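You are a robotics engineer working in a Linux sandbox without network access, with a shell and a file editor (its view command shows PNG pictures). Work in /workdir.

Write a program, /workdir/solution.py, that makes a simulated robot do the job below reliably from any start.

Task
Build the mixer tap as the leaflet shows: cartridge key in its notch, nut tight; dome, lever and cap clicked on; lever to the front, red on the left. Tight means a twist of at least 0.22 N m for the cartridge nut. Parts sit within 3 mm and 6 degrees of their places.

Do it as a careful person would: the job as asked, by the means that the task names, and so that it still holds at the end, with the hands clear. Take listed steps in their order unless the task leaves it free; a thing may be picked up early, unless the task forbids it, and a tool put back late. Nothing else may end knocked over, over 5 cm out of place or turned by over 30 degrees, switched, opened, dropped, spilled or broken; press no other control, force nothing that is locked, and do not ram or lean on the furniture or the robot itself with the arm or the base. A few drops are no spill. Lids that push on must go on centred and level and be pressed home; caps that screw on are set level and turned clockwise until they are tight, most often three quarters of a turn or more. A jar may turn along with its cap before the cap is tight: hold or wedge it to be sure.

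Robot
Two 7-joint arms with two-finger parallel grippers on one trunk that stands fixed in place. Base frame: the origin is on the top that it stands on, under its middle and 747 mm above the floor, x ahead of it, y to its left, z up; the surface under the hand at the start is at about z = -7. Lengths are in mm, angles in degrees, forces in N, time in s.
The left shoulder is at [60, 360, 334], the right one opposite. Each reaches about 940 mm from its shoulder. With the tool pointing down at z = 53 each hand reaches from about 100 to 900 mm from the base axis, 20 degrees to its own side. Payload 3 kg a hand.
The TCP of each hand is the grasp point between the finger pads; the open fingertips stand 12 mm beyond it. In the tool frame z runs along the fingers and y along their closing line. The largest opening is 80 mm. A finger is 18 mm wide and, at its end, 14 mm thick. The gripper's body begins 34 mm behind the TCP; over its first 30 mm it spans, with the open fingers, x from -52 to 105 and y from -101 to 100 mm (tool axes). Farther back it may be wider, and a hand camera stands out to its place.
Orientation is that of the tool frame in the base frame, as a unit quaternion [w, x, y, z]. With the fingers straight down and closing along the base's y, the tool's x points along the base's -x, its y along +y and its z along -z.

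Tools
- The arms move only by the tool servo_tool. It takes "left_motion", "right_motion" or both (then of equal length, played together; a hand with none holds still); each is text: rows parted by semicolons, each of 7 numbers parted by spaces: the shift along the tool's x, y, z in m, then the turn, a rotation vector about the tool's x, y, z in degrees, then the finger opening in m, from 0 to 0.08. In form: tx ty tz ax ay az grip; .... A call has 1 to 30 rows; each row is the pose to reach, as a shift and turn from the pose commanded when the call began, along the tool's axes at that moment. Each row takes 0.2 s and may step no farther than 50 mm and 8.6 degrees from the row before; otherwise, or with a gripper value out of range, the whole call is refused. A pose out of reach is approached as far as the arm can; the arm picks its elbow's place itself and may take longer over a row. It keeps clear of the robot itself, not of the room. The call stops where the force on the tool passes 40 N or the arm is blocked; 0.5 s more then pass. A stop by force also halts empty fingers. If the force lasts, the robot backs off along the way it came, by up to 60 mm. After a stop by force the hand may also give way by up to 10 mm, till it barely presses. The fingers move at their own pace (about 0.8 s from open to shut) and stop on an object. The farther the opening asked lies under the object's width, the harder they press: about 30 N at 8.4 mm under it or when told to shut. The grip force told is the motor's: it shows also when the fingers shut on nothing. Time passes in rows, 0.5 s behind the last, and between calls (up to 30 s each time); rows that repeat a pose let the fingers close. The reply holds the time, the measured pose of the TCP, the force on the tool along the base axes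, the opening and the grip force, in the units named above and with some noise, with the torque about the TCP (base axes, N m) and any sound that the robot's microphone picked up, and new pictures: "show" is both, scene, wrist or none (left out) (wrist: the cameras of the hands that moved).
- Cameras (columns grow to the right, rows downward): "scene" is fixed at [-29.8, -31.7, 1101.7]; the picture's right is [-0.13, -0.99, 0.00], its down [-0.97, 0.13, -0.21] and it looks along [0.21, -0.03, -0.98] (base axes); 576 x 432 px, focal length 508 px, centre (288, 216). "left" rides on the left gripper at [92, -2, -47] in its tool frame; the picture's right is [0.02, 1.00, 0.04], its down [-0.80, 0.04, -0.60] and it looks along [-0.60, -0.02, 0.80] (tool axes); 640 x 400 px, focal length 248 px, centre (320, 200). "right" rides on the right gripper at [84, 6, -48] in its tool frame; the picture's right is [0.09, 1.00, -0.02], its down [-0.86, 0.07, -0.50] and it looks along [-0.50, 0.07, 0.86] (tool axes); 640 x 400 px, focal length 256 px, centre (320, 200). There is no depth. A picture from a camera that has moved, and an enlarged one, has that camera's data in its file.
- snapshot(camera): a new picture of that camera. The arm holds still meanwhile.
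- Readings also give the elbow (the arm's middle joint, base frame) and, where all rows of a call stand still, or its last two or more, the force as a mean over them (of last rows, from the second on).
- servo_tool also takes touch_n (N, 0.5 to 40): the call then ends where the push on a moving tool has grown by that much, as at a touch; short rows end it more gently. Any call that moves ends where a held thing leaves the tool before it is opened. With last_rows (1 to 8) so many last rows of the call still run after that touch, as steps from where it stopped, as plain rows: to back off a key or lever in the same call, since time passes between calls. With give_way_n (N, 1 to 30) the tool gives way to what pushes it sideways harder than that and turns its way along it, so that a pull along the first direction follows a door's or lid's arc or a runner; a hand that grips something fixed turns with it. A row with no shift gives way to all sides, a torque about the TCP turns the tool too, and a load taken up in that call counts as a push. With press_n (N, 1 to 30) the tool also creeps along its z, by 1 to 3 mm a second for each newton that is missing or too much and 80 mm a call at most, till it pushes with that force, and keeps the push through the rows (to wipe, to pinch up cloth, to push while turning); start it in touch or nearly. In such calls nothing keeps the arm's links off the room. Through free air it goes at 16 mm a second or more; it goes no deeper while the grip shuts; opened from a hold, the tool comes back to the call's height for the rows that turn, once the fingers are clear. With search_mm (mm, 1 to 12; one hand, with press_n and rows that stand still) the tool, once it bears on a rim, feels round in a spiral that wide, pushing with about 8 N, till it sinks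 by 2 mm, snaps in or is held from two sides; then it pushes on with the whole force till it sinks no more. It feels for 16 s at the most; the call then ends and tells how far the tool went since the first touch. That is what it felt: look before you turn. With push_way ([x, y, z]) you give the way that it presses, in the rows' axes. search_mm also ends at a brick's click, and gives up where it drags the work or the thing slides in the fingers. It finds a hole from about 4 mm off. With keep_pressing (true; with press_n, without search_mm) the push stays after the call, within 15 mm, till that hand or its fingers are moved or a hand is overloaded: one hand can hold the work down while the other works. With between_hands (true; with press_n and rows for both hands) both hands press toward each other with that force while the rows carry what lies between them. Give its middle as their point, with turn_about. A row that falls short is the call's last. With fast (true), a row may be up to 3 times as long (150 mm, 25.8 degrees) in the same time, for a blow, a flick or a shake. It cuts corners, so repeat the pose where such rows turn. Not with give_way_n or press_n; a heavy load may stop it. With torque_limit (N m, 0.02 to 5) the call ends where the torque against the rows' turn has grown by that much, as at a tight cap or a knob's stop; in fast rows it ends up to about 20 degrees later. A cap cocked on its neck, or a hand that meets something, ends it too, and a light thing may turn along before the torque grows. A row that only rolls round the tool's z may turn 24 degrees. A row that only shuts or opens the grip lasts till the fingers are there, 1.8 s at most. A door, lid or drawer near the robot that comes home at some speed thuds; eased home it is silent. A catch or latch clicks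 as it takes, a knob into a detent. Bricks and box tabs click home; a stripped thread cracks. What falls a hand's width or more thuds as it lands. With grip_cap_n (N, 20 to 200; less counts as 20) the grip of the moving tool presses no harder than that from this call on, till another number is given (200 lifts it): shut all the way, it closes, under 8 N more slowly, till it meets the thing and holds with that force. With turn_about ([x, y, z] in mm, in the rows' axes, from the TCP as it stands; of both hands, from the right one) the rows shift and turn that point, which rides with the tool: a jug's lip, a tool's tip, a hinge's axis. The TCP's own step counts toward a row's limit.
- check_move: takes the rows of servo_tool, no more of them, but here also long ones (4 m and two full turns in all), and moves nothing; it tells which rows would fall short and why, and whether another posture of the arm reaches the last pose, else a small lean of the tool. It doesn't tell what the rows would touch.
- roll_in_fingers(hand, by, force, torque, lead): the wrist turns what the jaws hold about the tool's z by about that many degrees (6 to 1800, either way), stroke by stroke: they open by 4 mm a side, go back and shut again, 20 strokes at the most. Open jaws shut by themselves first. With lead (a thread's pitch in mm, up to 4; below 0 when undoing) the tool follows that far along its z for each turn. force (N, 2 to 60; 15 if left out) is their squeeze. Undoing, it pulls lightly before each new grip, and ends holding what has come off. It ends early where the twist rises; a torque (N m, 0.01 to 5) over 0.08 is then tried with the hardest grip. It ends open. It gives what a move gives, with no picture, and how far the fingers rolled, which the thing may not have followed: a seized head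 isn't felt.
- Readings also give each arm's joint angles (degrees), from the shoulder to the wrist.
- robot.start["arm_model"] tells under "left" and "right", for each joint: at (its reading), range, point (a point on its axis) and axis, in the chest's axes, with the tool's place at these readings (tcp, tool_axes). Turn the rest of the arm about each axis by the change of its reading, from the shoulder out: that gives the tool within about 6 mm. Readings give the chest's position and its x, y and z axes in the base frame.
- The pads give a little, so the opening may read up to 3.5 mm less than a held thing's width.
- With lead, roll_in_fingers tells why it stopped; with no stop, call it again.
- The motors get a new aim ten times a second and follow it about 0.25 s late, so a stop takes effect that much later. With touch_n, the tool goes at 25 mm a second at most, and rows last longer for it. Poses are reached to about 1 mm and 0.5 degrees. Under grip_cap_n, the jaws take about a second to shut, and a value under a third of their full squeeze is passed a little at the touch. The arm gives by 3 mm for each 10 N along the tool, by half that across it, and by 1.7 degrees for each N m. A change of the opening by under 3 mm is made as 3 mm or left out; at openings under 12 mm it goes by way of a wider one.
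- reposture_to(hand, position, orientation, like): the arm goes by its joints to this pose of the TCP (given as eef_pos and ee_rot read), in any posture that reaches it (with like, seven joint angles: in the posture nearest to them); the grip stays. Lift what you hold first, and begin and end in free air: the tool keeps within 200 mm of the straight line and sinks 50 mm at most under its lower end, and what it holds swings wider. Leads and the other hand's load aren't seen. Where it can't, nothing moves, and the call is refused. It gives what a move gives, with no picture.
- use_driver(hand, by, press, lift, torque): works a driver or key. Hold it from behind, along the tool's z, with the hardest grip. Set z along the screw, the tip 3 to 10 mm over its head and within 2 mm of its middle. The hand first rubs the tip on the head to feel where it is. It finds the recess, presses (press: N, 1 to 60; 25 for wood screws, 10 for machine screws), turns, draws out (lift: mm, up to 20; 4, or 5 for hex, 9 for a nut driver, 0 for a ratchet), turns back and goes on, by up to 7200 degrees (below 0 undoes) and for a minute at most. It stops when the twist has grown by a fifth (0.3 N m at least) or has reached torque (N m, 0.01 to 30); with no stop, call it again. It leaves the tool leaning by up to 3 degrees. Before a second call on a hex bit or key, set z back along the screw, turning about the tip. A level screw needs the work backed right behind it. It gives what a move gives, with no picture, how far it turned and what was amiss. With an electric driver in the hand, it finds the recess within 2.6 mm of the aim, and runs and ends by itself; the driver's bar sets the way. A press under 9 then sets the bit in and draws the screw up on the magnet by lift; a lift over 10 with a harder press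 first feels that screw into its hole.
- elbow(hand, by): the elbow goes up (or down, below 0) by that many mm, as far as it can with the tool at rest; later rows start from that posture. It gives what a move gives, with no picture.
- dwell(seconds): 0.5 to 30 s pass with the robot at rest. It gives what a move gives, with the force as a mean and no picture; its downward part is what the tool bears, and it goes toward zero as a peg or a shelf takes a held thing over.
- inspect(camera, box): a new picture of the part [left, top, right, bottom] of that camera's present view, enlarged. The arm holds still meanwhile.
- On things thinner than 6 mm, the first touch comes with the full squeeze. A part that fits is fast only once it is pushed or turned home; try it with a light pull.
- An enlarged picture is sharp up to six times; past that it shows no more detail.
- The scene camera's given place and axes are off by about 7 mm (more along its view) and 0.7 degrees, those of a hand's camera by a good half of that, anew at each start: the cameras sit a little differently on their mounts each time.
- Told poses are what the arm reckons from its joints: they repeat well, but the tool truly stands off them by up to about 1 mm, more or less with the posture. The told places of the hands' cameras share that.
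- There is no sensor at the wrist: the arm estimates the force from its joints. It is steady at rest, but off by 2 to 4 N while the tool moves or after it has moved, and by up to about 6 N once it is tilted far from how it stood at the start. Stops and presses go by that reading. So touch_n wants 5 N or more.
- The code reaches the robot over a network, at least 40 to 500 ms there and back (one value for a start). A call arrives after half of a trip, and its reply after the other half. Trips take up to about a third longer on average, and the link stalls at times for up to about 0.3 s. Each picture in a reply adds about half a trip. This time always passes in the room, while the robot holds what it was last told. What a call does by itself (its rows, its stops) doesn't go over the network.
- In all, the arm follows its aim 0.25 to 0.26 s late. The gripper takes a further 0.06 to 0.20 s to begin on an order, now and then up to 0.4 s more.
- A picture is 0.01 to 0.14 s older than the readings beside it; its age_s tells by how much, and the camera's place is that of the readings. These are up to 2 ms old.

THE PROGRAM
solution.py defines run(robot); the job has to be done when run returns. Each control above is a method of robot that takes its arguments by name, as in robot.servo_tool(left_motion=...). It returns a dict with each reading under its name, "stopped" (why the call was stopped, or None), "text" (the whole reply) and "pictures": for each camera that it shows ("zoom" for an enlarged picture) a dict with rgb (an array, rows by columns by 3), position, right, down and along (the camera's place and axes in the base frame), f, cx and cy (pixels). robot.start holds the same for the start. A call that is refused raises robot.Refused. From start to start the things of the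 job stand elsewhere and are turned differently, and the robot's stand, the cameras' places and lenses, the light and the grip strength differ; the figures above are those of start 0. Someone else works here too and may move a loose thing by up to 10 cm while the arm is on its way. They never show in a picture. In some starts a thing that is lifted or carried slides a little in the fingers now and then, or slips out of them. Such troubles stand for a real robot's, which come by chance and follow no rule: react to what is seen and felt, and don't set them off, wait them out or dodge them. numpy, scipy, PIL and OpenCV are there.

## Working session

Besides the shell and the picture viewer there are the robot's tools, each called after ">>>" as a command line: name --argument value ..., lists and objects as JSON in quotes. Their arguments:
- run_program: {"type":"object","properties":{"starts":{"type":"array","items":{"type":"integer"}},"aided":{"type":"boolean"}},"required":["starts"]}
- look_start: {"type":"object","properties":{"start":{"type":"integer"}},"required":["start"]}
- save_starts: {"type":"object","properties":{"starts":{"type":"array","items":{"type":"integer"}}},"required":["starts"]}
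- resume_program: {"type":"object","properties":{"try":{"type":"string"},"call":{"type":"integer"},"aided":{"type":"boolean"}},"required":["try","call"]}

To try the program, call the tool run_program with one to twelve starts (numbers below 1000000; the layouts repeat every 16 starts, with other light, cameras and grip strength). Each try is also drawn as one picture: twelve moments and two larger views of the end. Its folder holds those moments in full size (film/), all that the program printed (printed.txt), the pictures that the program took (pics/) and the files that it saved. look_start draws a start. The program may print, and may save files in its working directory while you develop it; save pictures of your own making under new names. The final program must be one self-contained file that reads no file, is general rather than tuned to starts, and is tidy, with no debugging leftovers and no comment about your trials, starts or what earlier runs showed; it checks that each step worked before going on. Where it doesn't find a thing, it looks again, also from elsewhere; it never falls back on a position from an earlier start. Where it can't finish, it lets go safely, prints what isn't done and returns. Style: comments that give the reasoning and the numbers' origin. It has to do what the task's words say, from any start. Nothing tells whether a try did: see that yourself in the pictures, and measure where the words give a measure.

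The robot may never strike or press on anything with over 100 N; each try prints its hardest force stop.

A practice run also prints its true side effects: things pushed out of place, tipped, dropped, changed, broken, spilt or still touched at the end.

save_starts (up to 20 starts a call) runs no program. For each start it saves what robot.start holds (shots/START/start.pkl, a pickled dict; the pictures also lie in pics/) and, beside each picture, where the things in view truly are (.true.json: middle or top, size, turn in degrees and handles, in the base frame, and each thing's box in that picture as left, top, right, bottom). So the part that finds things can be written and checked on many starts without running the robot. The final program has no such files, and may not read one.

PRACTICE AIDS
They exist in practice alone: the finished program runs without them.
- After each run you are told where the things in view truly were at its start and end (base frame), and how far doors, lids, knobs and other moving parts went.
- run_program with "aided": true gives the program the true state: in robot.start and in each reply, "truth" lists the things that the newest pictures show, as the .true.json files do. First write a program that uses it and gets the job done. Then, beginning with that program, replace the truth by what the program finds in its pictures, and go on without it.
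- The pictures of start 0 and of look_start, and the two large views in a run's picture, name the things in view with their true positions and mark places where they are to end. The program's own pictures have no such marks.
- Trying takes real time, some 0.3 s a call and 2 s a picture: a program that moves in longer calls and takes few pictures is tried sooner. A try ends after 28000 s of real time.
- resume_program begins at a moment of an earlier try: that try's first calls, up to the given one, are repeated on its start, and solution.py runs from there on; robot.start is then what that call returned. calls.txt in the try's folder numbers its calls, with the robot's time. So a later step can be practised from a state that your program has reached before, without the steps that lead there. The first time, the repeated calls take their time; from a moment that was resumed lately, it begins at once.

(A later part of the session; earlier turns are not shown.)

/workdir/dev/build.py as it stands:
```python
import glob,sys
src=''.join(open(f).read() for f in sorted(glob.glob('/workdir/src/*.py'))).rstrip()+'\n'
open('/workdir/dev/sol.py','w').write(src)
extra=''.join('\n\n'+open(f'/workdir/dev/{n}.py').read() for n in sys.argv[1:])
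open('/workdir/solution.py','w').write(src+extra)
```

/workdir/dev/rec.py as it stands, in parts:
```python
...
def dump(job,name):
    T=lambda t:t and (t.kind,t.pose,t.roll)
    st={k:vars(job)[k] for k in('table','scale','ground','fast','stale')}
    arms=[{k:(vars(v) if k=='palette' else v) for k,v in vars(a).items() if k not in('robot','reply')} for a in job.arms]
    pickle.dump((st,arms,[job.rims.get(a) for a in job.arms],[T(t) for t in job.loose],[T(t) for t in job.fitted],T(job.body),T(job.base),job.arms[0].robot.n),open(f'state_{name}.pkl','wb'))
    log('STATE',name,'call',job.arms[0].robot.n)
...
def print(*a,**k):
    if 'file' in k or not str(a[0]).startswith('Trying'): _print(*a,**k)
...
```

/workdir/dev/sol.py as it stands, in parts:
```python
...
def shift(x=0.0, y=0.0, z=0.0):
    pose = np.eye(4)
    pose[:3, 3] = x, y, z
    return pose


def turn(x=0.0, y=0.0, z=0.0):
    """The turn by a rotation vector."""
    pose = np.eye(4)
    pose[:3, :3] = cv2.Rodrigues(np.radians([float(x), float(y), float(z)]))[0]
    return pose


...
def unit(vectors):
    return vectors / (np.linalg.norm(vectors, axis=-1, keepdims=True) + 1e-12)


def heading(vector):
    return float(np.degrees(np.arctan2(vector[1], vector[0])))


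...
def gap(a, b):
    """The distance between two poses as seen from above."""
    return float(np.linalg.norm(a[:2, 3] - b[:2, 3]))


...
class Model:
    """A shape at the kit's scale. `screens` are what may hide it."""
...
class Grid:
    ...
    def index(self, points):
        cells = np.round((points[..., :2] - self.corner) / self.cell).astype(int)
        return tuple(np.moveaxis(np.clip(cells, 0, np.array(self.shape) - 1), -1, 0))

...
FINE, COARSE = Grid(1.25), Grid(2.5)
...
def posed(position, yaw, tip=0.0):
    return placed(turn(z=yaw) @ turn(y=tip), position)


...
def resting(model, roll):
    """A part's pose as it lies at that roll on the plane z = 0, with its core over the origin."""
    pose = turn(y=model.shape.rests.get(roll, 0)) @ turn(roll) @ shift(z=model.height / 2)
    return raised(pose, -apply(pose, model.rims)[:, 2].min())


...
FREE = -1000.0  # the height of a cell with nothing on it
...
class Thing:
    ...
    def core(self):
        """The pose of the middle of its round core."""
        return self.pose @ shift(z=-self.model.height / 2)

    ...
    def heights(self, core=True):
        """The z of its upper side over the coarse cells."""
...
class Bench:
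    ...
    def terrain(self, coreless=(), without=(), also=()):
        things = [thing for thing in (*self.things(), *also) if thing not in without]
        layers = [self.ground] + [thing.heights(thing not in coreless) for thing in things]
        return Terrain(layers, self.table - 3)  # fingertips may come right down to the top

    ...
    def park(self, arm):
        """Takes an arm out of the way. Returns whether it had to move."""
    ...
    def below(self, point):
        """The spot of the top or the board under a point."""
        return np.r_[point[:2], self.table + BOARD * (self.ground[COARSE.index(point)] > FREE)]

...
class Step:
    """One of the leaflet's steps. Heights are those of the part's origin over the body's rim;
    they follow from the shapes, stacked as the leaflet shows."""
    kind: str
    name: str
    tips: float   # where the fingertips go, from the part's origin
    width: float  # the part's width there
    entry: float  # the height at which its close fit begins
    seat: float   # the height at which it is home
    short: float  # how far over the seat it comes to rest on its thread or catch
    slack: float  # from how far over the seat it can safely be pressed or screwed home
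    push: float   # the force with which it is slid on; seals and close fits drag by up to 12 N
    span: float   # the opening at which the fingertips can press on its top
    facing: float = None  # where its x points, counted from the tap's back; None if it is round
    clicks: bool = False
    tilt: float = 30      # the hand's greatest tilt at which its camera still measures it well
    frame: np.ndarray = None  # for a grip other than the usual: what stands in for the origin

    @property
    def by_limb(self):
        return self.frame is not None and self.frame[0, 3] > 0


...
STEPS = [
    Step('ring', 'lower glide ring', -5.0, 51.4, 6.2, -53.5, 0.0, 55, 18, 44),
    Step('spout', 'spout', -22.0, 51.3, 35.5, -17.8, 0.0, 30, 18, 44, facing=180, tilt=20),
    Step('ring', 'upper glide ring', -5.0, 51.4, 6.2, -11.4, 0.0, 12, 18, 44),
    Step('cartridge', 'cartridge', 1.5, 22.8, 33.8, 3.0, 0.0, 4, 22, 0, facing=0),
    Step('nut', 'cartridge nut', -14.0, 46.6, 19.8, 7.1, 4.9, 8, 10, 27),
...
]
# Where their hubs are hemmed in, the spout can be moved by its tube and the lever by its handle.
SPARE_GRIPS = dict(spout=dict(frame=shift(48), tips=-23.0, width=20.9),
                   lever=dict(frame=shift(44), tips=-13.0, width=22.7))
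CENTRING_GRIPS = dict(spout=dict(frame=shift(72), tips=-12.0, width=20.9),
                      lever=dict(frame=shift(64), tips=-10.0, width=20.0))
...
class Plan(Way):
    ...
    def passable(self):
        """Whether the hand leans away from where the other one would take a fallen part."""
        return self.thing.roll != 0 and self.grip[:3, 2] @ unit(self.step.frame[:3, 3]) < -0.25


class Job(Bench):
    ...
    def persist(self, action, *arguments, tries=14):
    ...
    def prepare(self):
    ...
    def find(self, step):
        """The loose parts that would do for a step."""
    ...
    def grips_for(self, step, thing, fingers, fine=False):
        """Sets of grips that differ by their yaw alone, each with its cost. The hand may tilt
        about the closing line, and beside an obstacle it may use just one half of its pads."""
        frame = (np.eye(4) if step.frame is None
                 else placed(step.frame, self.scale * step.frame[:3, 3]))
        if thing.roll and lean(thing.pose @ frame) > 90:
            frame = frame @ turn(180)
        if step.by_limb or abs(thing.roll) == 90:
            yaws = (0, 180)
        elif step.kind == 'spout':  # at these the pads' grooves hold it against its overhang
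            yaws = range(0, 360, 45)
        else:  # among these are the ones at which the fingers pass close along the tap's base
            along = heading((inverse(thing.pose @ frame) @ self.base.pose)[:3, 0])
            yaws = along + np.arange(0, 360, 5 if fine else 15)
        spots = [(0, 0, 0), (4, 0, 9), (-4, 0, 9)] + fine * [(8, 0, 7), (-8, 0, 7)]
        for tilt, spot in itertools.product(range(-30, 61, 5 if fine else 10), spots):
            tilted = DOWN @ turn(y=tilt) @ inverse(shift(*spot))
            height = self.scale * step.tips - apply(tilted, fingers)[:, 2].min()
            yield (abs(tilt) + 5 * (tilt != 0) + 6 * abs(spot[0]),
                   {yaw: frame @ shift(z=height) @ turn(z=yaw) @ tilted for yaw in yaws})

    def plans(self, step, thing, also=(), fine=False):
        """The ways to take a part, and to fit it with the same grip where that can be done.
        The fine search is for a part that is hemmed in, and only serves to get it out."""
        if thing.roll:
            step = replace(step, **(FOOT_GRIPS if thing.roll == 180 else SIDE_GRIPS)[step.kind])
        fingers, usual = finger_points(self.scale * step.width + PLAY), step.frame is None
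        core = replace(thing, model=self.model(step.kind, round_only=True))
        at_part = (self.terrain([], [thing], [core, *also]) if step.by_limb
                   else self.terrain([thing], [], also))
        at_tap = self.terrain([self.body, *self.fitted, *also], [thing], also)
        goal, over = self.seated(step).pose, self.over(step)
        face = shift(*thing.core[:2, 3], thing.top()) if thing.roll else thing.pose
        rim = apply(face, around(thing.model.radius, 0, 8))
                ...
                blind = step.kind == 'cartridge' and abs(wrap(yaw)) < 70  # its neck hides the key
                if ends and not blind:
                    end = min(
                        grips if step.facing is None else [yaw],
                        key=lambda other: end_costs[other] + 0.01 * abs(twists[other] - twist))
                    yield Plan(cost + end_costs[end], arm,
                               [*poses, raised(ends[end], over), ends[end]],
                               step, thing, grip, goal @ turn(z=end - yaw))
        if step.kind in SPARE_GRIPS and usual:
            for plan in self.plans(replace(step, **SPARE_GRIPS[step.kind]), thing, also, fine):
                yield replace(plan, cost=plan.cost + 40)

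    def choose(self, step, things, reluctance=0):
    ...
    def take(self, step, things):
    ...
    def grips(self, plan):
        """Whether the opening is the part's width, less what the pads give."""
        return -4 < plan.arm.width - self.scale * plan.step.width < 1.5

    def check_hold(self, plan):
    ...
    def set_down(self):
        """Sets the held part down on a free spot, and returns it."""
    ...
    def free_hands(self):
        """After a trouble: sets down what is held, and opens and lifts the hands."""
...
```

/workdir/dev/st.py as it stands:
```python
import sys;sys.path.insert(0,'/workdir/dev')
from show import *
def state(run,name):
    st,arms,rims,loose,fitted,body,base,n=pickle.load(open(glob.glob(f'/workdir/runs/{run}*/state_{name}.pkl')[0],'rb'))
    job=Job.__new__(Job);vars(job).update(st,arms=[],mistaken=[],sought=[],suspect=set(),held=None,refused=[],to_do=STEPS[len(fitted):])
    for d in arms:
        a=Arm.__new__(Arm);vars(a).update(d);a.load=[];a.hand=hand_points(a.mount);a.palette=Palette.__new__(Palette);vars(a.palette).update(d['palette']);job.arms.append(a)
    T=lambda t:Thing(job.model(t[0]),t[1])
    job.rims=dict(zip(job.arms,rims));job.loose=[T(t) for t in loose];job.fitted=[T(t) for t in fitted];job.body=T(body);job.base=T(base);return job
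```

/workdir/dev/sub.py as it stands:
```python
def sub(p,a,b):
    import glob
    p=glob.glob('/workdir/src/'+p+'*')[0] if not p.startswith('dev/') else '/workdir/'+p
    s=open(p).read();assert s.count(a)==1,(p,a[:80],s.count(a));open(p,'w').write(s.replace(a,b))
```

```bash
cd /workdir && sed -n '100,362p' src/4_survey.py; ls runs/062_start192/pics | tail -24 | tr '\n' ' '
```

```text
    yaws = range(0, 360, 5 if model.shape.limb else 15) if model.shape.marks else [0]
    for view in views:
        spots = likely_spots(view, model, table + usual + model.height, allowed, 8)
        roughs = [best_turn([view], model, [posed(spot, yaw, tips[0]) for yaw in yaws])[0]
                  for spot in spots]
        for rough in sorted(roughs, key=lambda pose: merit_of([view], model, pose))[-3:]:
            yaw, rim = heading(rough[:3, 0]), apply(rough, around(model.radius, 0))
            seeing = [other for other in views if other is view or other.covers(rim).all()]
            guesses = [posed(view.on_level(rough[:3, 3], z), yaw, tip)
                       for tip in tips for z in levels]
            pose, _ = match(seeing, model, guesses, (1.5, 1.5, 0), slack, step=1.5, keep=1)
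            if model.shape.marks:
                guesses = [posed(pose[:3, 3], yaw + more, tip)
                           for more in range(-16, 17, 2) for tip in tips]
                pose, _ = best_turn(seeing, model, guesses)
                pose, _ = refine(seeing, model, pose, slack, (2.5, 1.5, 1))
            yield merit_of(seeing, model, pose), Thing(model, pose)


LYING = 0.28  # the merit from which a part counts as found lying somewhere


def resting(model, roll):
    """A part's pose as it lies at that roll on the plane z = 0, with its core over the origin."""
    pose = turn(y=model.shape.rests.get(roll, 0)) @ turn(roll) @ shift(z=model.height / 2)
    return raised(pose, -apply(pose, model.rims)[:, 2].min())


def match_lying(view, model, roll, guesses, span):
    """Like `match`, but also by colour, for a part on its side shows few and confusing edges,
    and by the slant at which it would rest, for the spout looks much the same upside down."""
    def stands_out(pose, shifts):
        patches = (other, model.crest(pose)), (ground, model.halo(pose, view))
        on, off = (sample(image, view.project(points + shifts[:, None])).mean(axis=(1, 2))
                   for image, points in patches)
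        return on ** 2 * ramp(off, 0.2, 0.8)

    def settled(start):
        pose, share = refine([view], model, start, (3, 3, model.reach / 50, 3, 3, 4),
                             (2.5, 1.8, 1.2, 0.8, 0.5, 0.4))
        slant = lean(pose @ inverse(resting(model, roll)))
        return pose, share * stands_out(pose, np.zeros((1, 3)))[0] * ramp(slant, 30, 8)

    other, ground, starts = view.painted('other'), view.painted('ground'), []
    shifts = np.mgrid[-span:span + 1:2, -span:span + 1:2, 0:1].reshape(3, -1).T
    for guess in guesses:
        points, tangents = model.edges(view, guess)
        scores = agreement(view, points[::2], tangents[::2], shifts, 1.2)
        scores *= stands_out(guess, shifts)
        starts.append((scores.max(), shift(*shifts[scores.argmax()]) @ guess))
    starts.sort(key=lambda start: -start[0])
    pose, merit = max((settled(start) for _, start in starts[:6]), key=lambda fit: fit[1])
    if model.kind == 'cap' and not roll:  # its two faces differ by their colours alone
        merit *= 0.5 + max(model.colour_fit(view, guess, model.shape.marks) or 0
                           for guess in turned(pose)[::10])
    return pose, merit


def lying(views, kind, scale, spot):
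    """How a part most likely lies near a spot of the ground, as (merit, thing)."""
    def at(roll):
        model = Model(kind, scale, fallen=roll != 0)
        yaws = range(0, 360, 3 if model.shape.limb or roll == 90 else 15)
        guesses = [posed(spot, yaw) @ resting(model, roll) for yaw in yaws]
        poses, merits = zip(*(match_lying(view, model, roll, guesses, 16) for view in views))
        return (max(merits) + np.mean(merits)) / 2, Thing(model, poses[np.argmax(merits)], roll)

    return max(map(at, SHAPES[kind].rests), key=lambda fit: fit[0])


BOARD = 8.0     # the thickness of the parts' board
FREE = -1000.0  # the height of a cell with nothing on it


def shown_as(views, name, z):
    """The coarse cells at level z that some view shows in that colour."""
    return np.any([COARSE.plan(view, view.painted(name) * view.clear, z) > 0.5
                   for view in views], axis=0)


def opened(mask, figure):
    """The parts of a mask that a figure fits into."""
    return cv2.morphologyEx(mask.astype(np.uint8), cv2.MORPH_OPEN, figure) > 0


def distance_from(mask):
    return COARSE.cell * cv2.distanceTransform((~mask).astype(np.uint8), cv2.DIST_L2, 5)


def robot_heights():
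    """The robot's own post and arm bases over the coarse cells, measured in its pictures."""
    x, y = COARSE.xy[..., 0], abs(COARSE.xy[..., 1])
    return np.max([12 * ((abs(x - 50) < 112) & (abs(y - 360) < 96)),
                   45 * (np.hypot(x, y) < 58),
                   107 * ((x < 74) & (y < 28)),
                   400 * ((x < 25) & (y < 25)),
                   400 * (np.hypot(np.maximum(x - 60, 0), y - 360) < 72)], axis=0)


def wall_heights(views, table):
    """The leaflet, and all beyond the top's far edge: wide areas where no view shows green.
    They are taken to rise from their near edge as the leaflet does, by a good 70 degrees, and
    on to a height that no hand crosses, for there may be a wall."""
    wood = opened(shown_as(views, 'warm', table + BOARD), COARSE.disc(30))
    covered = ~shown_as(views, 'green', table) & ~wood & (COARSE.xy[..., 0] > 360)
    wide = np.any([opened(covered, COARSE.bar(70, 220, yaw)) for yaw in range(-32, 33, 8)], axis=0)
    return np.minimum(np.cumsum(wide, axis=0) * COARSE.cell * np.tan(np.radians(72)), 500)


def board_cells(views, table):
    """Where the parts' wooden board lies."""
    wood = opened(shown_as(views, 'warm', table + BOARD), COARSE.disc(3))
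    wood = ~opened(~wood, COARSE.disc(10))
    return wood & (distance_from(opened(wood, COARSE.disc(45))) < 25)


def ground_heights(views, table, walls, known):
    """The z of all but the tap and its parts, which cover the `known` cells. Whatever covers
    the top and is not the board is taken to be as high as a carton."""
    board, robot = board_cells(views, table), robot_heights()
    apart_from_all = distance_from(known | board | (walls > 0) | (robot > 0)) > 45
    others = opened(~shown_as(views, 'green', table) & apart_from_all & (COARSE.xy[..., 0] > 200),
                    COARSE.disc(10))
    layers = (robot, 0), (walls, table), ((BOARD - 3) * board, table), (80 * others, table)
    return np.max([np.where(layer > 0, layer + foot, FREE) for layer, foot in layers], axis=0)


def stray_spots(views, model, table, allowed):
    """Where something of a part's size lies with bare ground round it, in the allowed cells."""
    name = 'green' if model.kind == 'nut' else 'ground'  # brass has the colour of wood
    disc, ring = COARSE.disc(model.radius), COARSE.stamp(around(1.5 * model.radius + 6, 0, 48))
    level = table + model.height * (1.2 if model.shape.limb else 0.5)  # chrome shows by its crest
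    score = np.zeros(COARSE.shape, np.float32)
    for view in views:
        bare, covered = (COARSE.plan(view, share * view.clear, level)
                         for share in (view.painted(name), 1 - view.painted(name)))
        score = np.maximum(score, cv2.filter2D(covered, -1, disc / disc.sum())
                           * ramp(cv2.filter2D(bare, -1, ring), 0.35, 0.9))
    # What is wider than any part is a carton; what is wider than the board lies beyond the top.
    covered = ~shown_as(views, 'green', table)
    board = opened(board_cells(views, table), COARSE.disc(60))
    wide = opened(covered & ~board, COARSE.disc(32)) | opened(covered, COARSE.disc(120))
    score *= allowed & (distance_from(wide) > 5) & (robot_heights() == 0)
    for _ in range(4):
        row, column = np.unravel_index(score.argmax(), score.shape)
        if score[row, column] > 0.12:
            yield np.r_[COARSE.xy[row, column], table]
        cv2.circle(score, (int(column), int(row)), int(60 / COARSE.cell), 0, -1)


@dataclass(eq=False)
class Thing:
    model: Model
    pose: np.ndarray
    roll: int = 0  # 0 if it is upright, else how it has fallen over (see Shape.rests)

    @property
    def kind(self):
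        return self.model.kind

    @property
    def core(self):
        """The pose of the middle of its round core."""
        return self.pose @ shift(z=-self.model.height / 2)

    def top(self, span=0.0):
        """The z of the top of its round core, outside of a circle that wide."""
        if self.roll:
            return apply(self.pose, self.model.hull)[:, 2].max()
        tops = [top for _, outer, _, top in self.model.shape.solids if outer > span / 2]
        return self.pose[2, 3] + self.model.scale * max(tops)

    def ball(self, margin, core=False):
        """The middle and the radius of a ball round it, or round its round core alone."""
        model = self.model
        more = 0 if core else (model.reach - model.radius) / 2
        return (apply(self.pose, (more, 0, -model.height / 3)),
                max(model.radius, model.height * 0.75) + more + margin)

    def hides(self, eye, points):
        return self.model.hides(self.pose, eye, points)

    def heights(self, core=True):
        """The z of its upper side over the coarse cells."""
        model, result = self.model, np.full(COARSE.shape, FREE, np.float32)
        if self.kind == 'base':  # 100 x 149 mm, with a low screwed tab at either end
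            x, y = np.moveaxis(abs((COARSE.xy - self.pose[:2, 3]) @ self.pose[:2, :2]), -1, 0)
            result[(x < 13) & (y < 94)] = self.pose[2, 3] - 24
            result[(x < 50 * model.scale) & (y < 74.5 * model.scale)] = self.pose[2, 3] + 1
            return result
        up = turn(self.roll)[2, :3]
        discs = [(middle + radius * up, radius) for middle, radius in model.shape.limb
                 if not model.round_only]
        discs += [((0, outer * up[1], z), outer) for _, outer, *ends in model.shape.solids
                  for z in (ends if self.roll else ends[1:]) if core]
        for top, radius in discs:
            middle = shift(*model.world(self.pose, top))
            inside = COARSE.near(middle, radius * model.scale)
            result[inside] = np.maximum(result[inside], middle[2, 3])
        return result


def under(things):
    """The coarse cells that these things cover."""
    return np.any([thing.heights() > FREE for thing in things], axis=0)


def box_points(x, y, z, spacing):
    """Points on the faces of a box that spans these ranges."""
    axes = [np.linspace(*span, int(abs(span[1] - span[0]) / spacing) + 2) for span in (x, y, z)]
    points = np.stack(np.meshgrid(*axes), -1).reshape(-1, 3)
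    return points[np.any((points == points.min(0)) | (points == points.max(0)), axis=1)]


def finger_points(opening):
    """Both fingers in the tool frame: 18 x 14 mm at their rounded ends, bent outward above."""
    half = opening / 2
    one = np.vstack([box_points((-7, 7), (half, half + 14), (TIP - 1, TIP), 4),
                     box_points((-9, 9), (half, half + 14), (-6, TIP - 2), 4),
                     box_points((-10, 10), (half + 10, half + 23), (-22, -20), 6),
                     box_points((-11, 11), (half + 12, half + 32), (-34, -32), 6)])
    return np.vstack([one, one * (1, -1, 1)])


def hand_points(mount):
    """The rest of a hand in the tool frame, as measured in the other hand's pictures: its beam,
    the box on one side, the camera on its strut on the other, and the wrist."""
    strut = between((25, 0, -93), apply(mount, (0, 0, -13)))
    return np.vstack([box_points((-22, 22), (-101, 101), (-100, -34), 9),
                      box_points((-52, -22), (-17, 17), (-83, -43), 8),
                      apply(mount, box_points((-14, 14), (-14, 14), (-27, 0), 8)),
                      strut + (0, 6, 6), strut + (0, -6, 6),
                      *(around(radius, z, 24) for radius, z in
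                        ((46, -105), (60, -150), (65, -210), (65, -270)))])


class Terrain:
    """The heights of everything that a hand has to keep clear of."""

    def __init__(self, layers, floor):
        self.heights = np.max(layers, axis=0, initial=floor).astype(np.float32)
        self.grown = {}

    def overlap(self, points, margin):
        """How deep points lie in what stands within a margin round them."""
        if margin not in self.grown:
            self.grown[margin] = cv2.dilate(self.heights, COARSE.disc(margin))
        return float(np.max(self.grown[margin][COARSE.index(points)] - points[:, 2]))

    def hides(self, eye, points):
        way = points[:, None] + (eye - points)[:, None] * np.linspace(0.02, 0.9, 50)[:, None]
        return np.any(self.heights[COARSE.index(way)] > way[..., 2], axis=1)

    def room(self, pose, fingers, hand):
        """The room round a hand in steps from 0, where it would collide, to 5. A step is 2.5 mm
        at the fingers and twice that at the rest of the hand, whose shape is known less well."""
        fingers, hand = apply(pose, fingers), apply(pose, hand)
        for step in range(5):
            if self.overlap(fingers, 2.5 * step) > -1 or self.overlap(hand, 5 * step) > -3 * step:
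                return step
        return 5


974_zoom.json 974_zoom.png 975_zoom.json 975_zoom.png 985_left.json 985_left.png 986_zoom.json 986_zoom.png 987_zoom.json 987_zoom.png 988_zoom.json 988_zoom.png 989_zoom.json 989_zoom.png 990_right.json 990_right.png 991_zoom.json 991_zoom.png 992_zoom.json 992_zoom.png 993_zoom.json 993_zoom.png 994_zoom.json 994_zoom.png 
```

```bash
cd /workdir && ls runs/062_start192/pics | grep png | sort -n | tail -135 | tr '\n' ' ' | sed 's/.png//g;s/_zoom//g'; cat dev/mont.py dev/show.py; sed -n '/def overview/,/def look/p' src/5_arm.py
```

```text
766 777 788 812 843_left 844 845 846 847 848_right 849 850 851 852 866 895_left 896 897 898 899 900_right 901 902 903 904 914_left 915 916 917 918 919_right 920 921 922 923 932_left 933 934 935 936 937_right 938 939 940 941 948_left 949 950 951 952 953_right 954 955 956 957 966_left 967 968 969 970 971_right 972 973 974 975 985_left 986 987 988 989 990_right 991 992 993 994 1001_left 1002 1003 1004 1005 1006_right 1007 1008 1009 1010 1019_left 1020 1021 1022 1023 1024_right 1025 1026 1027 1028 1037_left 1038 1039 1040 1041 1042_right 1043 1044 1045 1046 1053_left 1054 1055 1056 1057 1058_right 1059 1060 1061 1062 1072_left 1073 1074 1075 1076 1077_right 1078 1079 1080 1081 1090_left 1091 1092 1093 1094 1095_right 1096 1097 1098 1099 import sys
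from PIL import Image, ImageDraw
def mont(files,out,cols=3,scale=1.0,label=True):
    ims=[Image.open(f).convert('RGB') if isinstance(f,str) else Image.fromarray(f) for f in files]
    w=int(max(i.width for i in ims)*scale);h=int(max(i.height for i in ims)*scale)
    rows=(len(ims)+cols-1)//cols
    M=Image.new('RGB',(w*cols,h*rows))
    for k,i in enumerate(ims):
        i=i.resize((int(i.width*scale),int(i.height*scale)),Image.LANCZOS)
        if label and isinstance(files[k],str): ImageDraw.Draw(i).text((3,3),'/'.join(files[k].split('/')[-2:])[-40:],fill=(255,255,0))
        M.paste(i,((k%cols)*w,(k//cols)*h))
    M.save(out)
if __name__=='__main__':
    mont(sys.argv[3:],'/workdir/dev/m.png',int(sys.argv[1]),float(sys.argv[2]))
import sys,os;sys.path.insert(0,"/workdir/dev")
from sol import *;from data import *;from mont import mont
np.set_printoptions(suppress=True,precision=2,linewidth=200)
def crop(v,point,radius,fits=(),size=300,text=''):
    c=v.project(np.array(point,float));h=radius/v.pixel_size(np.array(point,float));k=size/2/h
    A=np.array([[k,0,size/2-k*c[0]],[0,k,size/2-k*c[1]]]);im=np.clip(cv2.warpAffine(getattr(v,'raw',v.image),A,(size,size),flags=cv2.INTER_CUBIC),0,255).astype(np.uint8)
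    for (m,p),col in zip(fits,[(255,0,255),(0,255,255),(255,255,0)]):
        for u in v.project(m.edges(v,p)[0]): cv2.circle(im,tuple(np.round((A@np.r_[u,1])*4).astype(int).tolist()),3,col,-1,cv2.LINE_AA,2)
    cv2.putText(im,text,(3,14),0,.45,(255,255,0));return im
def load(run,n):
    d,p=pickle.load(open(glob.glob(f'/workdir/runs/{run}*/v/{n:03d}_*')[0],'rb'));v=View(**d,palette=None);v.raw=d['rgb']
    if p: v.palette=Palette.__new__(Palette);vars(v.palette).update(p)
    elif v.size[0]>1000: v.palette=Palette(v)
    return v
    def overview(self):
        """The whole view at twice the resolution, from four enlarged quarters. Each has an
        exposure of its own, so its brightness is matched to that of the plain picture."""
        plain = self.robot.snapshot(camera=self.side)['pictures'][self.side]
        rgb = cv2.resize(plain['rgb'], None, fx=2, fy=2).astype(np.float32)
        width, height = self.frame
        for u, v in itertools.product((0, width), (0, height)):
            quarter = rgb[v:v + height, u:u + width]
            sharp = self.enlarge(np.array([u, v]) / 2, self.frame / 2)['rgb']
            quarter[:] = sharp * np.median(quarter[..., 1] / np.maximum(sharp[..., 1], 1))
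        return self.view_of(plain, rgb, 2)

    def calibrate(self):
        """The camera's told place is several mm off. The pads show where it truly is against
        the grasp point, which is all that matters for gripping and fitting."""
        views, self.mount = [], self.told_mount
        for opening, sides in ((WIDE, [-1, 1]), (NARROW, [0])):
            self.set_opening(opening)
            for side in sides:
                view = self.look(apply(self.pose, (0, 45 * side, 2)), 21)
                views.append(view.moved(inverse(view.tool)))
        pads, share = match(views, Pads, [np.eye(4)], (12, 10, 15), (20, 20, 20, 2, 2, 2), step=1.2)
        if share < 0.7:
            raise Trouble(f'the {self.side} camera does not show the finger pads')
        self.mount = inverse(pads) @ self.mount
        self.hand = hand_points(self.mount)
```

```bash
cd /workdir && python3 dev/mont.py 2 0.8 runs/062_start192/pics/{866_zoom,895_left,900_right,914_left}.png && cat > /tmp/t1.py <<'EOF'
from st import *
import time
job=state('059_start176',8)
print(job.table,job.scale,[t.kind for t in job.loose])
j=COARSE.index(np.array([429.,-105,0]))
print([ (float(COARSE.xy[i,j[1],0]), round(float(job.ground[i,j[1]]))) for i in range(j[0],j[0]+14)])
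step=STEPS[8]
m=Model('cap',job.scale,fallen=True)
for yaw in range(0,360,30):
    th=Thing(m,posed((429,-105,job.table),yaw)@resting(m,90),90);job.loose=[th]
    out=[]
    for fine in (False,True):
        ps=sorted(job.plans(step,th,fine=fine),key=lambda p:p.cost)
        out.append((len(ps),round(ps[0].cost) if ps else None))
    print(yaw,'axis',round(heading(th.pose[:3,2])),out)
EOF
dev/py /tmp/t1.py
```

```text
-6.7203503524096675 0.9402024586340787 ['cap']
[(430.0, -1000), (432.5, -1000), (435.0, -1000), (437.5, -1000), (440.0, -1000), (442.5, -1000), (445.0, -1000), (447.5, 1), (450.0, 9), (452.5, 16), (455.0, 24), (457.5, 32), (460.0, 39), (462.5, 47)]
0 axis -90 [(0, None), (0, None)]
30 axis -60 [(0, None), (0, None)]
60 axis -30 [(20, 71), (58, 71)]
90 axis 0 [(10, 87), (29, 87)]
120 axis 30 [(0, None), (0, None)]
150 axis 60 [(0, None), (0, None)]
180 axis 90 [(0, None), (0, None)]
210 axis 120 [(0, None), (0, None)]
240 axis 150 [(0, None), (0, None)]
270 axis 180 [(3, 211), (8, 182)]
300 axis -150 [(0, None), (0, None)]
330 axis -120 [(0, None), (0, None)]
```

View /workdir/dev/m.png

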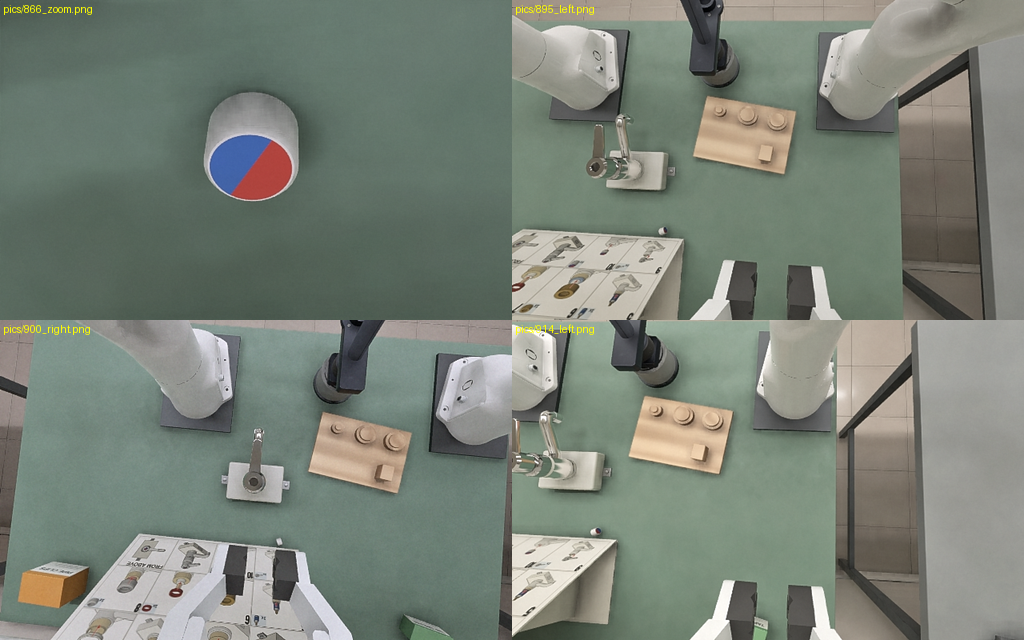

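```bash
cd /workdir && sed -n "/'cartridge': Shape/,/^}/p" src/2_shapes.py; cat dev/x7.py; cat dev/x6.py
```

```text
    'cartridge': Shape(
        height=33.8,
        circles=[(17.3, 0.0), (11.4, 12.8), (17.45, -21.3), (17.45, -26.7), (17.2, -33.3)],
        solids=[(0, 17.3, -33.8, 0.0), (0, 11.4, 0.0, 12.8), (0, 6.0, 12.8, 30.0)],
        colours=[('blue', around(14.6, 0.0)), ('white', around(9.0, 12.8))],
        lines=mirrored(((15.9, 2.6, 0), (20.3, 2.6, 0)), ((20.7, 0.2, 0), (20.7, 2.2, 0)),
                       ((15.5, 0.2, 0), (15.5, 2.2, 0))),
        rods=[((0, 0, -2), (0, 0, -31), 17.3)],
        marks=[('warm', around(1.3, 0.0, 6) + (18.1, 0, 0))],
        rests={0: 0, 90: 0},
        fallen=dict(rods=[((0, 0, 1), (0, 0, 12), 11.4), ((0, 0, 14), (0, 0, 29), 5.3)])),
    'nut': Shape(
        height=17.7,
        circles=[(23.3, 0.0), (12.15, -1.2), (12.95, 0.0), (12.15, -3.0), (23.3, -17.7)],
        solids=[(12.15, 23.3, -3.0, 0.0), (21.0, 23.3, -17.7, -2.0)],
        colours=[('reddish', around(15.0, 0.0)), ('reddish', around(21.0, 0.0)),
                 ('ground', around(31.0, -17.0))],
        rests={0: 0, 180: 0},
        fallen=dict(circles=[(21.2, -17.7)])),
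    'stop': Shape(
        height=7.8,
        circles=[(16.3, 0.0), (11.8, -0.9), (12.6, 0.0), (16.3, -7.8), (11.8, -6.8)],
        solids=[(11.8, 16.3, -7.8, 0.0)],
        colours=[('red', around(14.3, 0.0))]),
    'dome': Shape(
        height=27.3,
        circles=[(17.1, 0.0), (17.1, -10.0), (26.6, -27.3)],
        solids=[(17.1, 21.5, -10.0, 0.0), (21.0, 25.0, -10.0, -4.0), (23.6, 26.6, -27.3, -8.0)],
        colours=[('grey', around(19.5, 0.0)), ('ground', around(34.0, -27.0))],
        rods=[((0, 0, -11), (0, 0, -26), 26.6)],
        rests={0: 0, 180: 0},
        fallen=dict(circles=[(23.8, -27.3)])),
    'lever': Shape(
        height=27.1,
        circles=[(19.2, 0.0), (9.2, -0.8), (10.2, 0.0), (22.7, -4.0)],
        solids=[(9.2, 19.2, -8.0, 0.0), (7.3, 22.7, -27.1, -4.0)],
        colours=[('grey', around(14.5, 0.0)), ('ground', around(31.0, -27.0, 12, 50, 310))],
        lines=mirrored(((28, 11.35, -3.1), (82, 8.5, 3.5)), ((87.9, 0.5, 3.5), (87.9, 5, 3.5))),
        marks=[('grey', between((30, 4, -2), (82, 4, 4))),
               ('grey', between((30, -4, -2), (82, -4, 4)))],
        limb=[((32, 0, -4), 12), ((48, 0, -2), 11.5), ((64, 0, 0), 11), ((79, 0, 1), 10.5)],
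        rests={0: 0, 90: 9, -90: 9, 180: -3},
        fallen=dict(circles=[(22.7, -27.1), (7.3, -27.1)],
                    lines=mirrored(((28, 10.3, -9.7), (82, 7.5, -0.5))))),
    'cap': Shape(
        height=13.0,
        circles=[(7.6, 0.0), (8.6, -0.3), (8.8, -12.2)],
        solids=[(0, 8.8, -13.0, 0.0)],
        colours=[('other', around(4.5, 0.0)), ('ground', around(15.0, -13.0))],
        lines=mirrored(((0, 0.4, 0), (0, 6.8, 0))),
        rods=[((0, 0, -1.5), (0, 0, -11.5), 8.8)],
        marks=[('reddish', around(4.5, 0.0, 12, -85, 85)),
               ('bluish', around(4.5, 0.0, 12, 95, 265))],
        rests={0: 0, 90: 0, 180: 0}),
}
def only(job,tolls):
    old=Job.grips_for
    job.grips_for=lambda *a,**k:((0,g) for t,g in old(job,*a,**k) if t in tolls)
def topple(job,st):
    only(job,(55,))
    try: job.take(st,[t for t in job.loose if t.kind==st.kind])
    finally: del job.grips_for
    p=job.held;arm=p.arm;fake=replace(p,grip=raised(p.grip@turn(y=-72),8))
    over,end=job.easiest(job.resting_places(fake),'table').poses
    job.travel(arm,raised(over,40));arm.push(placed(end,(*end[:2,3],job.table+(20 if st.kind=='cartridge' else 13))),6,pace=3)
    job.let_go(job.loose);p.thing.roll=90
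def sideways(job,st):
    thing=[t for t in job.loose if t.kind==st.kind][0];A,B=job.arms[::1 if thing.pose[1,3]>0 else -1];m=thing.model
    shown=shift(*MEETING)@turn(-90*A.sign)@turn(z=180);roll=90 if shown[2,1]>0 else -90
    lie=Thing(job.model(st.kind,fallen=True),shown,roll);side=replace(st,**SIDE_GRIPS[st.kind]);w=job.scale*side.width
    g=[gg for t,gs in job.grips_for(side,lie,finger_points(w+PLAY)) if t==45 for gg in gs.values() if gg[0,2]<0][0]
    tree=cKDTree(np.vstack([apply(g@shift(z=-z),np.vstack([B.hand,finger_points(w+9)])) for z in(0,30,60)]))
    flat=shift(*MEETING)@turn(-90*A.sign)@shift(z=140)@DOWN
    ok=functools.cache(lambda key:tree.query(apply(np.array(key).reshape(4,4),A.hand),distance_upper_bound=25)[0].min()>14)
    job.plans=lambda *a,**k:[p for p in Job.plans(job,*a,**k) if p.arm is A and p.goal is None and not p.step.by_limb and lean(p.grip@DOWN)<15 and abs(rotation_vector(inverse(flat)@shown@p.grip)[2])<135 and ok(tuple(p.grip.ravel()))]
    try: job.take(st,[thing])
    finally: del job.plans
    p=job.held;home=shift(*MEETING)@shift(y=260*A.sign)@DOWN
    job.travel(A,home);A.move(flat,shown@shift(z=140)@p.grip,pace=10);B.opening=w+PLAY
    job.travel(B,shown@g@shift(z=-60));A.move(shown@p.grip,pace=5,touch_n=8)
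    plan=Plan(0,B,[],side,lie,g,None);job.close_in(plan,-40*(shown@g)[:3,2]);A.load=[];job.hold(plan)
    A.set_opening(A.width+9);A.move(shown@shift(z=140)@p.grip,home,pace=10);job.set_down()
def invert(job,st):
    only(job,(0,15))
    try: job.take(st,[t for t in job.loose if t.kind==st.kind])
    finally: del job.grips_for
    p=job.held;giver=p.arm;m=p.thing.model;flip=shift(z=-m.height)@turn(180);real=p.grip
    if p.step.by_limb: raise Trouble('limb')
    job.held=replace(p,thing=Thing(m,p.thing.pose@flip,180),grip=inverse(flip)@real)
    def take_over(step,arm):
        thing=Thing(job.model(st.kind,fallen=True),giver.pose@inverse(real),180);foot=replace(st,**FOOT_GRIPS[st.kind])
        tree=cKDTree(np.vstack([apply(real,np.vstack([giver.hand,finger_points(giver.width),finger_points(giver.width+9)])),m.hull[len(m.rims):]]))
        fingers=finger_points(job.scale*st.width+PLAY);gs=[g for t,g in job.grips_for(foot,Thing(m,flip,180),fingers) if t==0][0]
        roll=lambda g:abs(rotation_vector(inverse(arm.aim)@thing.pose@g)[2])
        g=min((g for g in gs.values() if roll(g)<130),key=lambda g:.02*roll(g)-min(tree.query(apply(g,fingers))[0].min(),12))
        arm.move(thing.pose@shift(z=-140)@g,pace=10);arm.move(thing.pose@shift(z=-60)@g,pace=5,touch_n=8)
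        plan=Plan(0,arm,[],foot,thing,g,None);job.close_in(plan,-40*thing.pose[:3,2]);giver.load=[];job.hold(plan)
    job.take_over=take_over
    try: job.hand_over(st)
    finally:
        del job.take_over
        if job.held.arm is giver: job.held=p
    job.set_down()
def run(robot):
    job=Job(robot);job.prepare();dump(job,'p');odd=int(abs(robot.start['left_eef_pos'][0])*10)%2;print('odd',odd)
    for f,k in ([(sideways,7),(topple,8),(topple,3),(invert,1)] if odd else [(sideways,7),(topple,8),(sideways,1),(invert,7)]):
        try: job.find(STEPS[k]);f(job,STEPS[k]);t=job.loose[-1];log('MADE',f.__name__,k,t.roll,t.core[:3,3].round())
        except job.troubles as e: job.free_hands();job.stale=True;continue
        def one(st):
            job.take(st,job.find(st))
            for _ in range(4):
                if job.held.goal is None: job.take(st,[job.set_down()])
            job.set_down()
        dump(job,'o%d'%k)
        try: job.stale=True;job.persist(one,STEPS[k],tries=3);print('done',k,end=' ')
        except job.troubles as t: print('TROUBLE',t)
    for a in job.arms: job.park(a)
def run(robot):
    name,k,todo,which=open('/workdir/dev/case.txt').read().split()
    job=undump(robot,name,k);job.stale=True
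    job.to_do=[STEPS[int(c)] for c in todo]
    job.free_hands()
    def one(st): job.take(st,job.find(st));job.set_down()
    for c in which:
        try: job.stale=True;job.persist(one,STEPS[int(c)],tries=2);print('done',c)
        except job.troubles as t: print('TROUBLE',t)
    for a in job.arms: job.park(a)
```

```bash
cd /workdir && cat > /tmp/e1.py <<'EOF'
from sub import sub
sub('7','''# Where their hubs are hemmed in, the spout can be moved by its tube and the lever by its handle.
SPARE_GRIPS = dict(spout=dict(frame=shift(48), tips=-23.0, width=20.9),
                   lever=dict(frame=shift(44), tips=-13.0, width=22.7))
''','''# Grips that get a hemmed-in part out, by its kind and how it lies: the spout goes by its tube,
# the lever by its handle, a lying cartridge by its two ends, and a lying cap any way round.
SPARE_GRIPS = {
    ('spout', 0): dict(frame=shift(48), tips=-23.0, width=20.9),
    ('lever', 0): dict(frame=shift(44), tips=-13.0, width=22.7),
    ('cartridge', 90): dict(frame=shift(z=-1.9) @ turn(-90), tips=-12.0, width=63.8),
    ('cap', 90): dict(frame=shift(z=-6.5) @ turn(-90), width=21.9, shrink=8.9)}
''')
sub('7','''    frame: np.ndarray = None  # for a grip other than the usual: what stands in for the origin
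''','''    shrink: float = 0     # by how much the width may shrink as the part turns between the pads
    frame: np.ndarray = None  # for a grip other than the usual: what stands in for the origin
''')
sub('7','''        return self.thing.roll != 0 and self.grip[:3, 2] @ unit(self.step.frame[:3, 3]) < -0.25
''','''        return (self.thing.roll != 0 and not self.step.shrink
                and self.grip[:3, 2] @ unit(self.step.frame[:3, 3]) < -0.25)
''')
sub('7','''        if step.by_limb or abs(thing.roll) == 90:
''','''        if step.by_limb or (abs(thing.roll) == 90 and not step.shrink):
''')
sub('7','''        if thing.roll:
            step = replace(step, **(FOOT''','''        if step.frame is None and (spare := SPARE_GRIPS.get((step.kind, thing.roll))):
            for plan in self.plans(replace(step, **spare), thing, also, fine):
                yield replace(plan, cost=plan.cost + 40)
        if step.frame is None and thing.roll:
            step = replace(step, **(FOOT''')
sub('7','''        if step.kind in SPARE_GRIPS and usual:
            for plan in self.plans(replace(step, **SPARE_GRIPS[step.kind]), thing, also, fine):
                yield replace(plan, cost=plan.cost + 40)
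''','')
sub('7','''        return -4 < plan.arm.width - self.scale * plan.step.width < 1.5
''','''        return -4 - plan.step.shrink < plan.arm.width - self.scale * plan.step.width < 1.5
''')
EOF
dev/py /tmp/e1.py && python3 dev/build.py && cat > dev/t_mc.py <<'EOF'
from st import *
import sol,time
rng=np.random.default_rng(int(sys.argv[1]));N=int(sys.argv[2])
runs=['059_start%d'%n for n in range(174,186)]+['061_start%d'%n for n in range(186,190)]
cases=[tuple(map(int,c.split(':'))) for c in sys.argv[3:]]
for k,roll in cases:
    step=STEPS[k];res=[];bad=[];t0=time.time()
    for n in range(N):
        run=runs[n%16];job=state(run,k);own=[t for t in job.loose if t.kind==step.kind]
        if not own: continue
        own=own[0];job.loose.remove(own);ter=job.terrain();m=Model(step.kind,job.scale,fallen=roll!=0)
        for _ in range(500):
            xy=own.pose[:2,3]+rng.normal(size=2)*45
            if rng.random()<.3: xy=job.body.pose[:2,3]+rng.normal(size=2)*80
            th=Thing(m,posed(job.below(np.r_[xy,0]),rng.random()*360)@resting(m,roll),roll)
            foot=th.heights()>FREE
            if foot.any() and ter.heights[foot].max()<job.below(np.r_[xy,0])[2]: break
        job.loose.append(th);r='none'
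        for fine in (False,True):
            for p in job.plans(step,th,fine=fine):
                if p.cost<260:
                    sp=SPARE_GRIPS.get((step.kind,roll))
                    if sp and p.step.frame is sp['frame']: r='spare'
                    else: r='usual';break
            if r!='none': break
        res.append(r)
        if r=='none': bad.append((int(run[-3:])%16,*xy.round().astype(int).tolist(),round(gap(th.core,job.body.pose))))
    print(step.kind,roll,{r:res.count(r) for r in set(res)},round(time.time()-t0),bad[:8],flush=True)
EOF
(timeout 560 dev/py dev/t_mc.py 1 48 8:90 8:0 8:180 3:90 4:180 6:180 > /tmp/mc1.txt 2>&1 &  timeout 560 dev/py dev/t_mc.py 2 48 1:90 1:180 7:90 7:180 0:0 5:0 > /tmp/mc2.txt 2>&1; wait); cat /tmp/mc1.txt /tmp/mc2.txt
```

```text
cap 90 {'usual': 44, 'spare': 4} 24 []
cap 0 {'usual': 47, 'none': 1} 5 [(15, 177, 128, 85)]
cap 180 {'usual': 48} 3 []
cartridge 90 {'usual': 40, 'none': 2, 'spare': 6} 6 [(7, 141, -3, 200), (1, 516, -436, 356)]
nut 180 {'usual': 48} 3 []
dome 180 {'usual': 47, 'none': 1} 5 [(8, 250, 0, 90)]
spout 90 {'usual': 38, 'none': 10} 4 [(15, -18, 212, 295), (7, 486, 189, 219), (8, 406, 56, 122), (11, 342, 230, 171), (13, 344, 248, 154), (4, 385, 266, 211), (12, 421, 188, 193), (14, 336, 321, 315)]
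spout 180 {'usual': 48} 3 []
lever 90 {'usual': 42, 'none': 6} 3 [(10, 232, -2, 122), (0, 177, -648, 478), (5, 474, -124, 109), (12, 140, -71, 204), (15, 355, 127, 120), (7, 170, -50, 185)]
lever 180 {'usual': 47, 'none': 1} 6 [(4, 288, -24, 108)]
ring 0 {'usual': 47, 'none': 1} 8 [(6, 265, 79, 95)]
stop 0 {'usual': 47, 'none': 1} 8 [(0, 76, 57, 316)]
```

```bash
cd /workdir && cat > /tmp/e2.py <<'EOF'
from sub import sub
sub('7','''# Grips that get a hemmed-in part out, by its kind and how it lies: the spout goes by its tube,
# the lever by its handle, a lying cartridge by its two ends, and a lying cap any way round.
''','''# Grips that get a hemmed-in part out, by its kind and its roll. The spout goes by its tube and
# the lever by its handle; on its side a part goes by its two faces, and the cap any way round.
''')
sub('7','''    ('cartridge', 90): dict(''','''    ('spout', 90): dict(frame=shift(z=-17.8) @ turn(-90), tips=11.0, width=35.5),
    ('lever', 90): dict(frame=shift(z=-13.5) @ turn(-90), tips=3.0, width=27.1),
    ('cartridge', 90): dict(''')
sub('7','SPARE_GRIPS.get((step.kind, thing.roll))','SPARE_GRIPS.get((step.kind, abs(thing.roll)))')
EOF
dev/py /tmp/e2.py && python3 dev/build.py && sed -n "/'spout': Shape/,/'cartridge'/p" src/2_shapes.py && (timeout 560 dev/py dev/t_mc.py 1 96 1:90 7:90 > /tmp/mc1.txt 2>&1 &  timeout 560 dev/py dev/t_mc.py 2 48 1:90 1:180 7:90 > /tmp/mc2.txt 2>&1; wait); cat /tmp/mc1.txt /tmp/mc2.txt
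```

```text
    'spout': Shape(
        height=35.5,
        circles=[(25.65, 0.0), (21.2, -1.2), (22.05, 0.0), (21.15, -34.3)],
        solids=[(21.15, 25.65, -35.5, 0.0)],
        colours=[('other', around(23.8, 0.0)), ('ground', around(32.0, 0.0)),
                 ('ground', around(15.0, 0.0))],
        rods=[((38, 0, -16.9), (92, 0, 5.8), 8.8)],
        marks=[('grey', between((40, 0, -14), (72, 0, -1))),
               ('grey', between((78, 0, 2), (110, 0, 10))),
               ('ground', np.r_[between((45, 15, -14), (110, 15, 8)),
                                between((45, -15, -14), (110, -15, 8))])],
        limb=[((35, 0, -18), 11), ((50, 0, -12), 11), ((65, 0, -6), 11), ((80, 0, 1), 11),
              ((95, 0, 10), 11), ((110, 0, 12), 11), ((121, 0, 5), 12), ((121, 0, -1), 12)],
        rests={0: 13, 90: 6, -90: 6, 180: -10},
        fallen=dict(circles=[(25.65, -35.5), (22.05, -35.5), (11.5, -12.0, 120.5)],
                    rods=[((120.5, 0, 1), (120.5, 0, -11), 9.3)])),
    'cartridge': Shape(
spout 90 {'spare': 14, 'usual': 78, 'none': 4} 14 [(15, 69, 201, 215), (3, 14, -105, 325), (5, 461, -92, 95), (8, 455, 73, 168)]
lever 90 {'spare': 17, 'usual': 75, 'none': 4} 13 [(1, 68, 211, 435), (4, 304, -40, 113), (8, 234, 28, 118), (14, 520, -150, 221)]
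spout 90 {'spare': 8, 'none': 2, 'usual': 38} 7 [(15, -18, 212, 295), (15, 37, 200, 241)]
spout 180 {'usual': 48} 3 []
lever 90 {'spare': 7, 'usual': 41} 6 []
```

```bash
cd /workdir && cat > dev/x10.py <<'EOF'
def run(robot):
    job=Job(robot);job.prepare();dump(job,'p')
    for f,k,yaws in [(topple,8,(45,90,65,25)),(topple,3,(0,)),(sideways,7,(0,)),(sideways,1,(0,))]:
        st=STEPS[k]
        try: job.stale=True;job.find(st);f(job,st);t=job.loose[-1];log('MADE',f.__name__,k,t.roll,t.core[:3,3].round())
        except job.troubles as e: print('no',k,str(e)[:50]);job.free_hands();job.stale=True;continue
        dump(job,'o%d'%k);job.stale=True
        for want in yaws:
            def ok(p):
                if not p.thing.roll or p.thing.roll==180: return True
                if p.step.frame is not SPARE_GRIPS[st.kind,90]['frame']: return False
                return k!=8 or abs(np.degrees(np.arcsin(min(abs(p.grip[2,1]),1)))-want)<9
            job.plans=lambda *a,**kw:[p for p in Job.plans(job,*a,**kw) if ok(p)]
            def one():
                job.take(st,job.find(st));w=job.held.arm.width;r=job.held.thing.roll;t=job.set_down();print('moved',k,want,r,w,t.core[:3,3].round(),end='; ')
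            try: job.persist(one,tries=2)
            except job.troubles as t: print('TROUBLE',t)
            del job.plans
    for a in job.arms: job.park(a)
EOF
python3 dev/build.py rec x7 x10 guard
```

```text
(no output)
```

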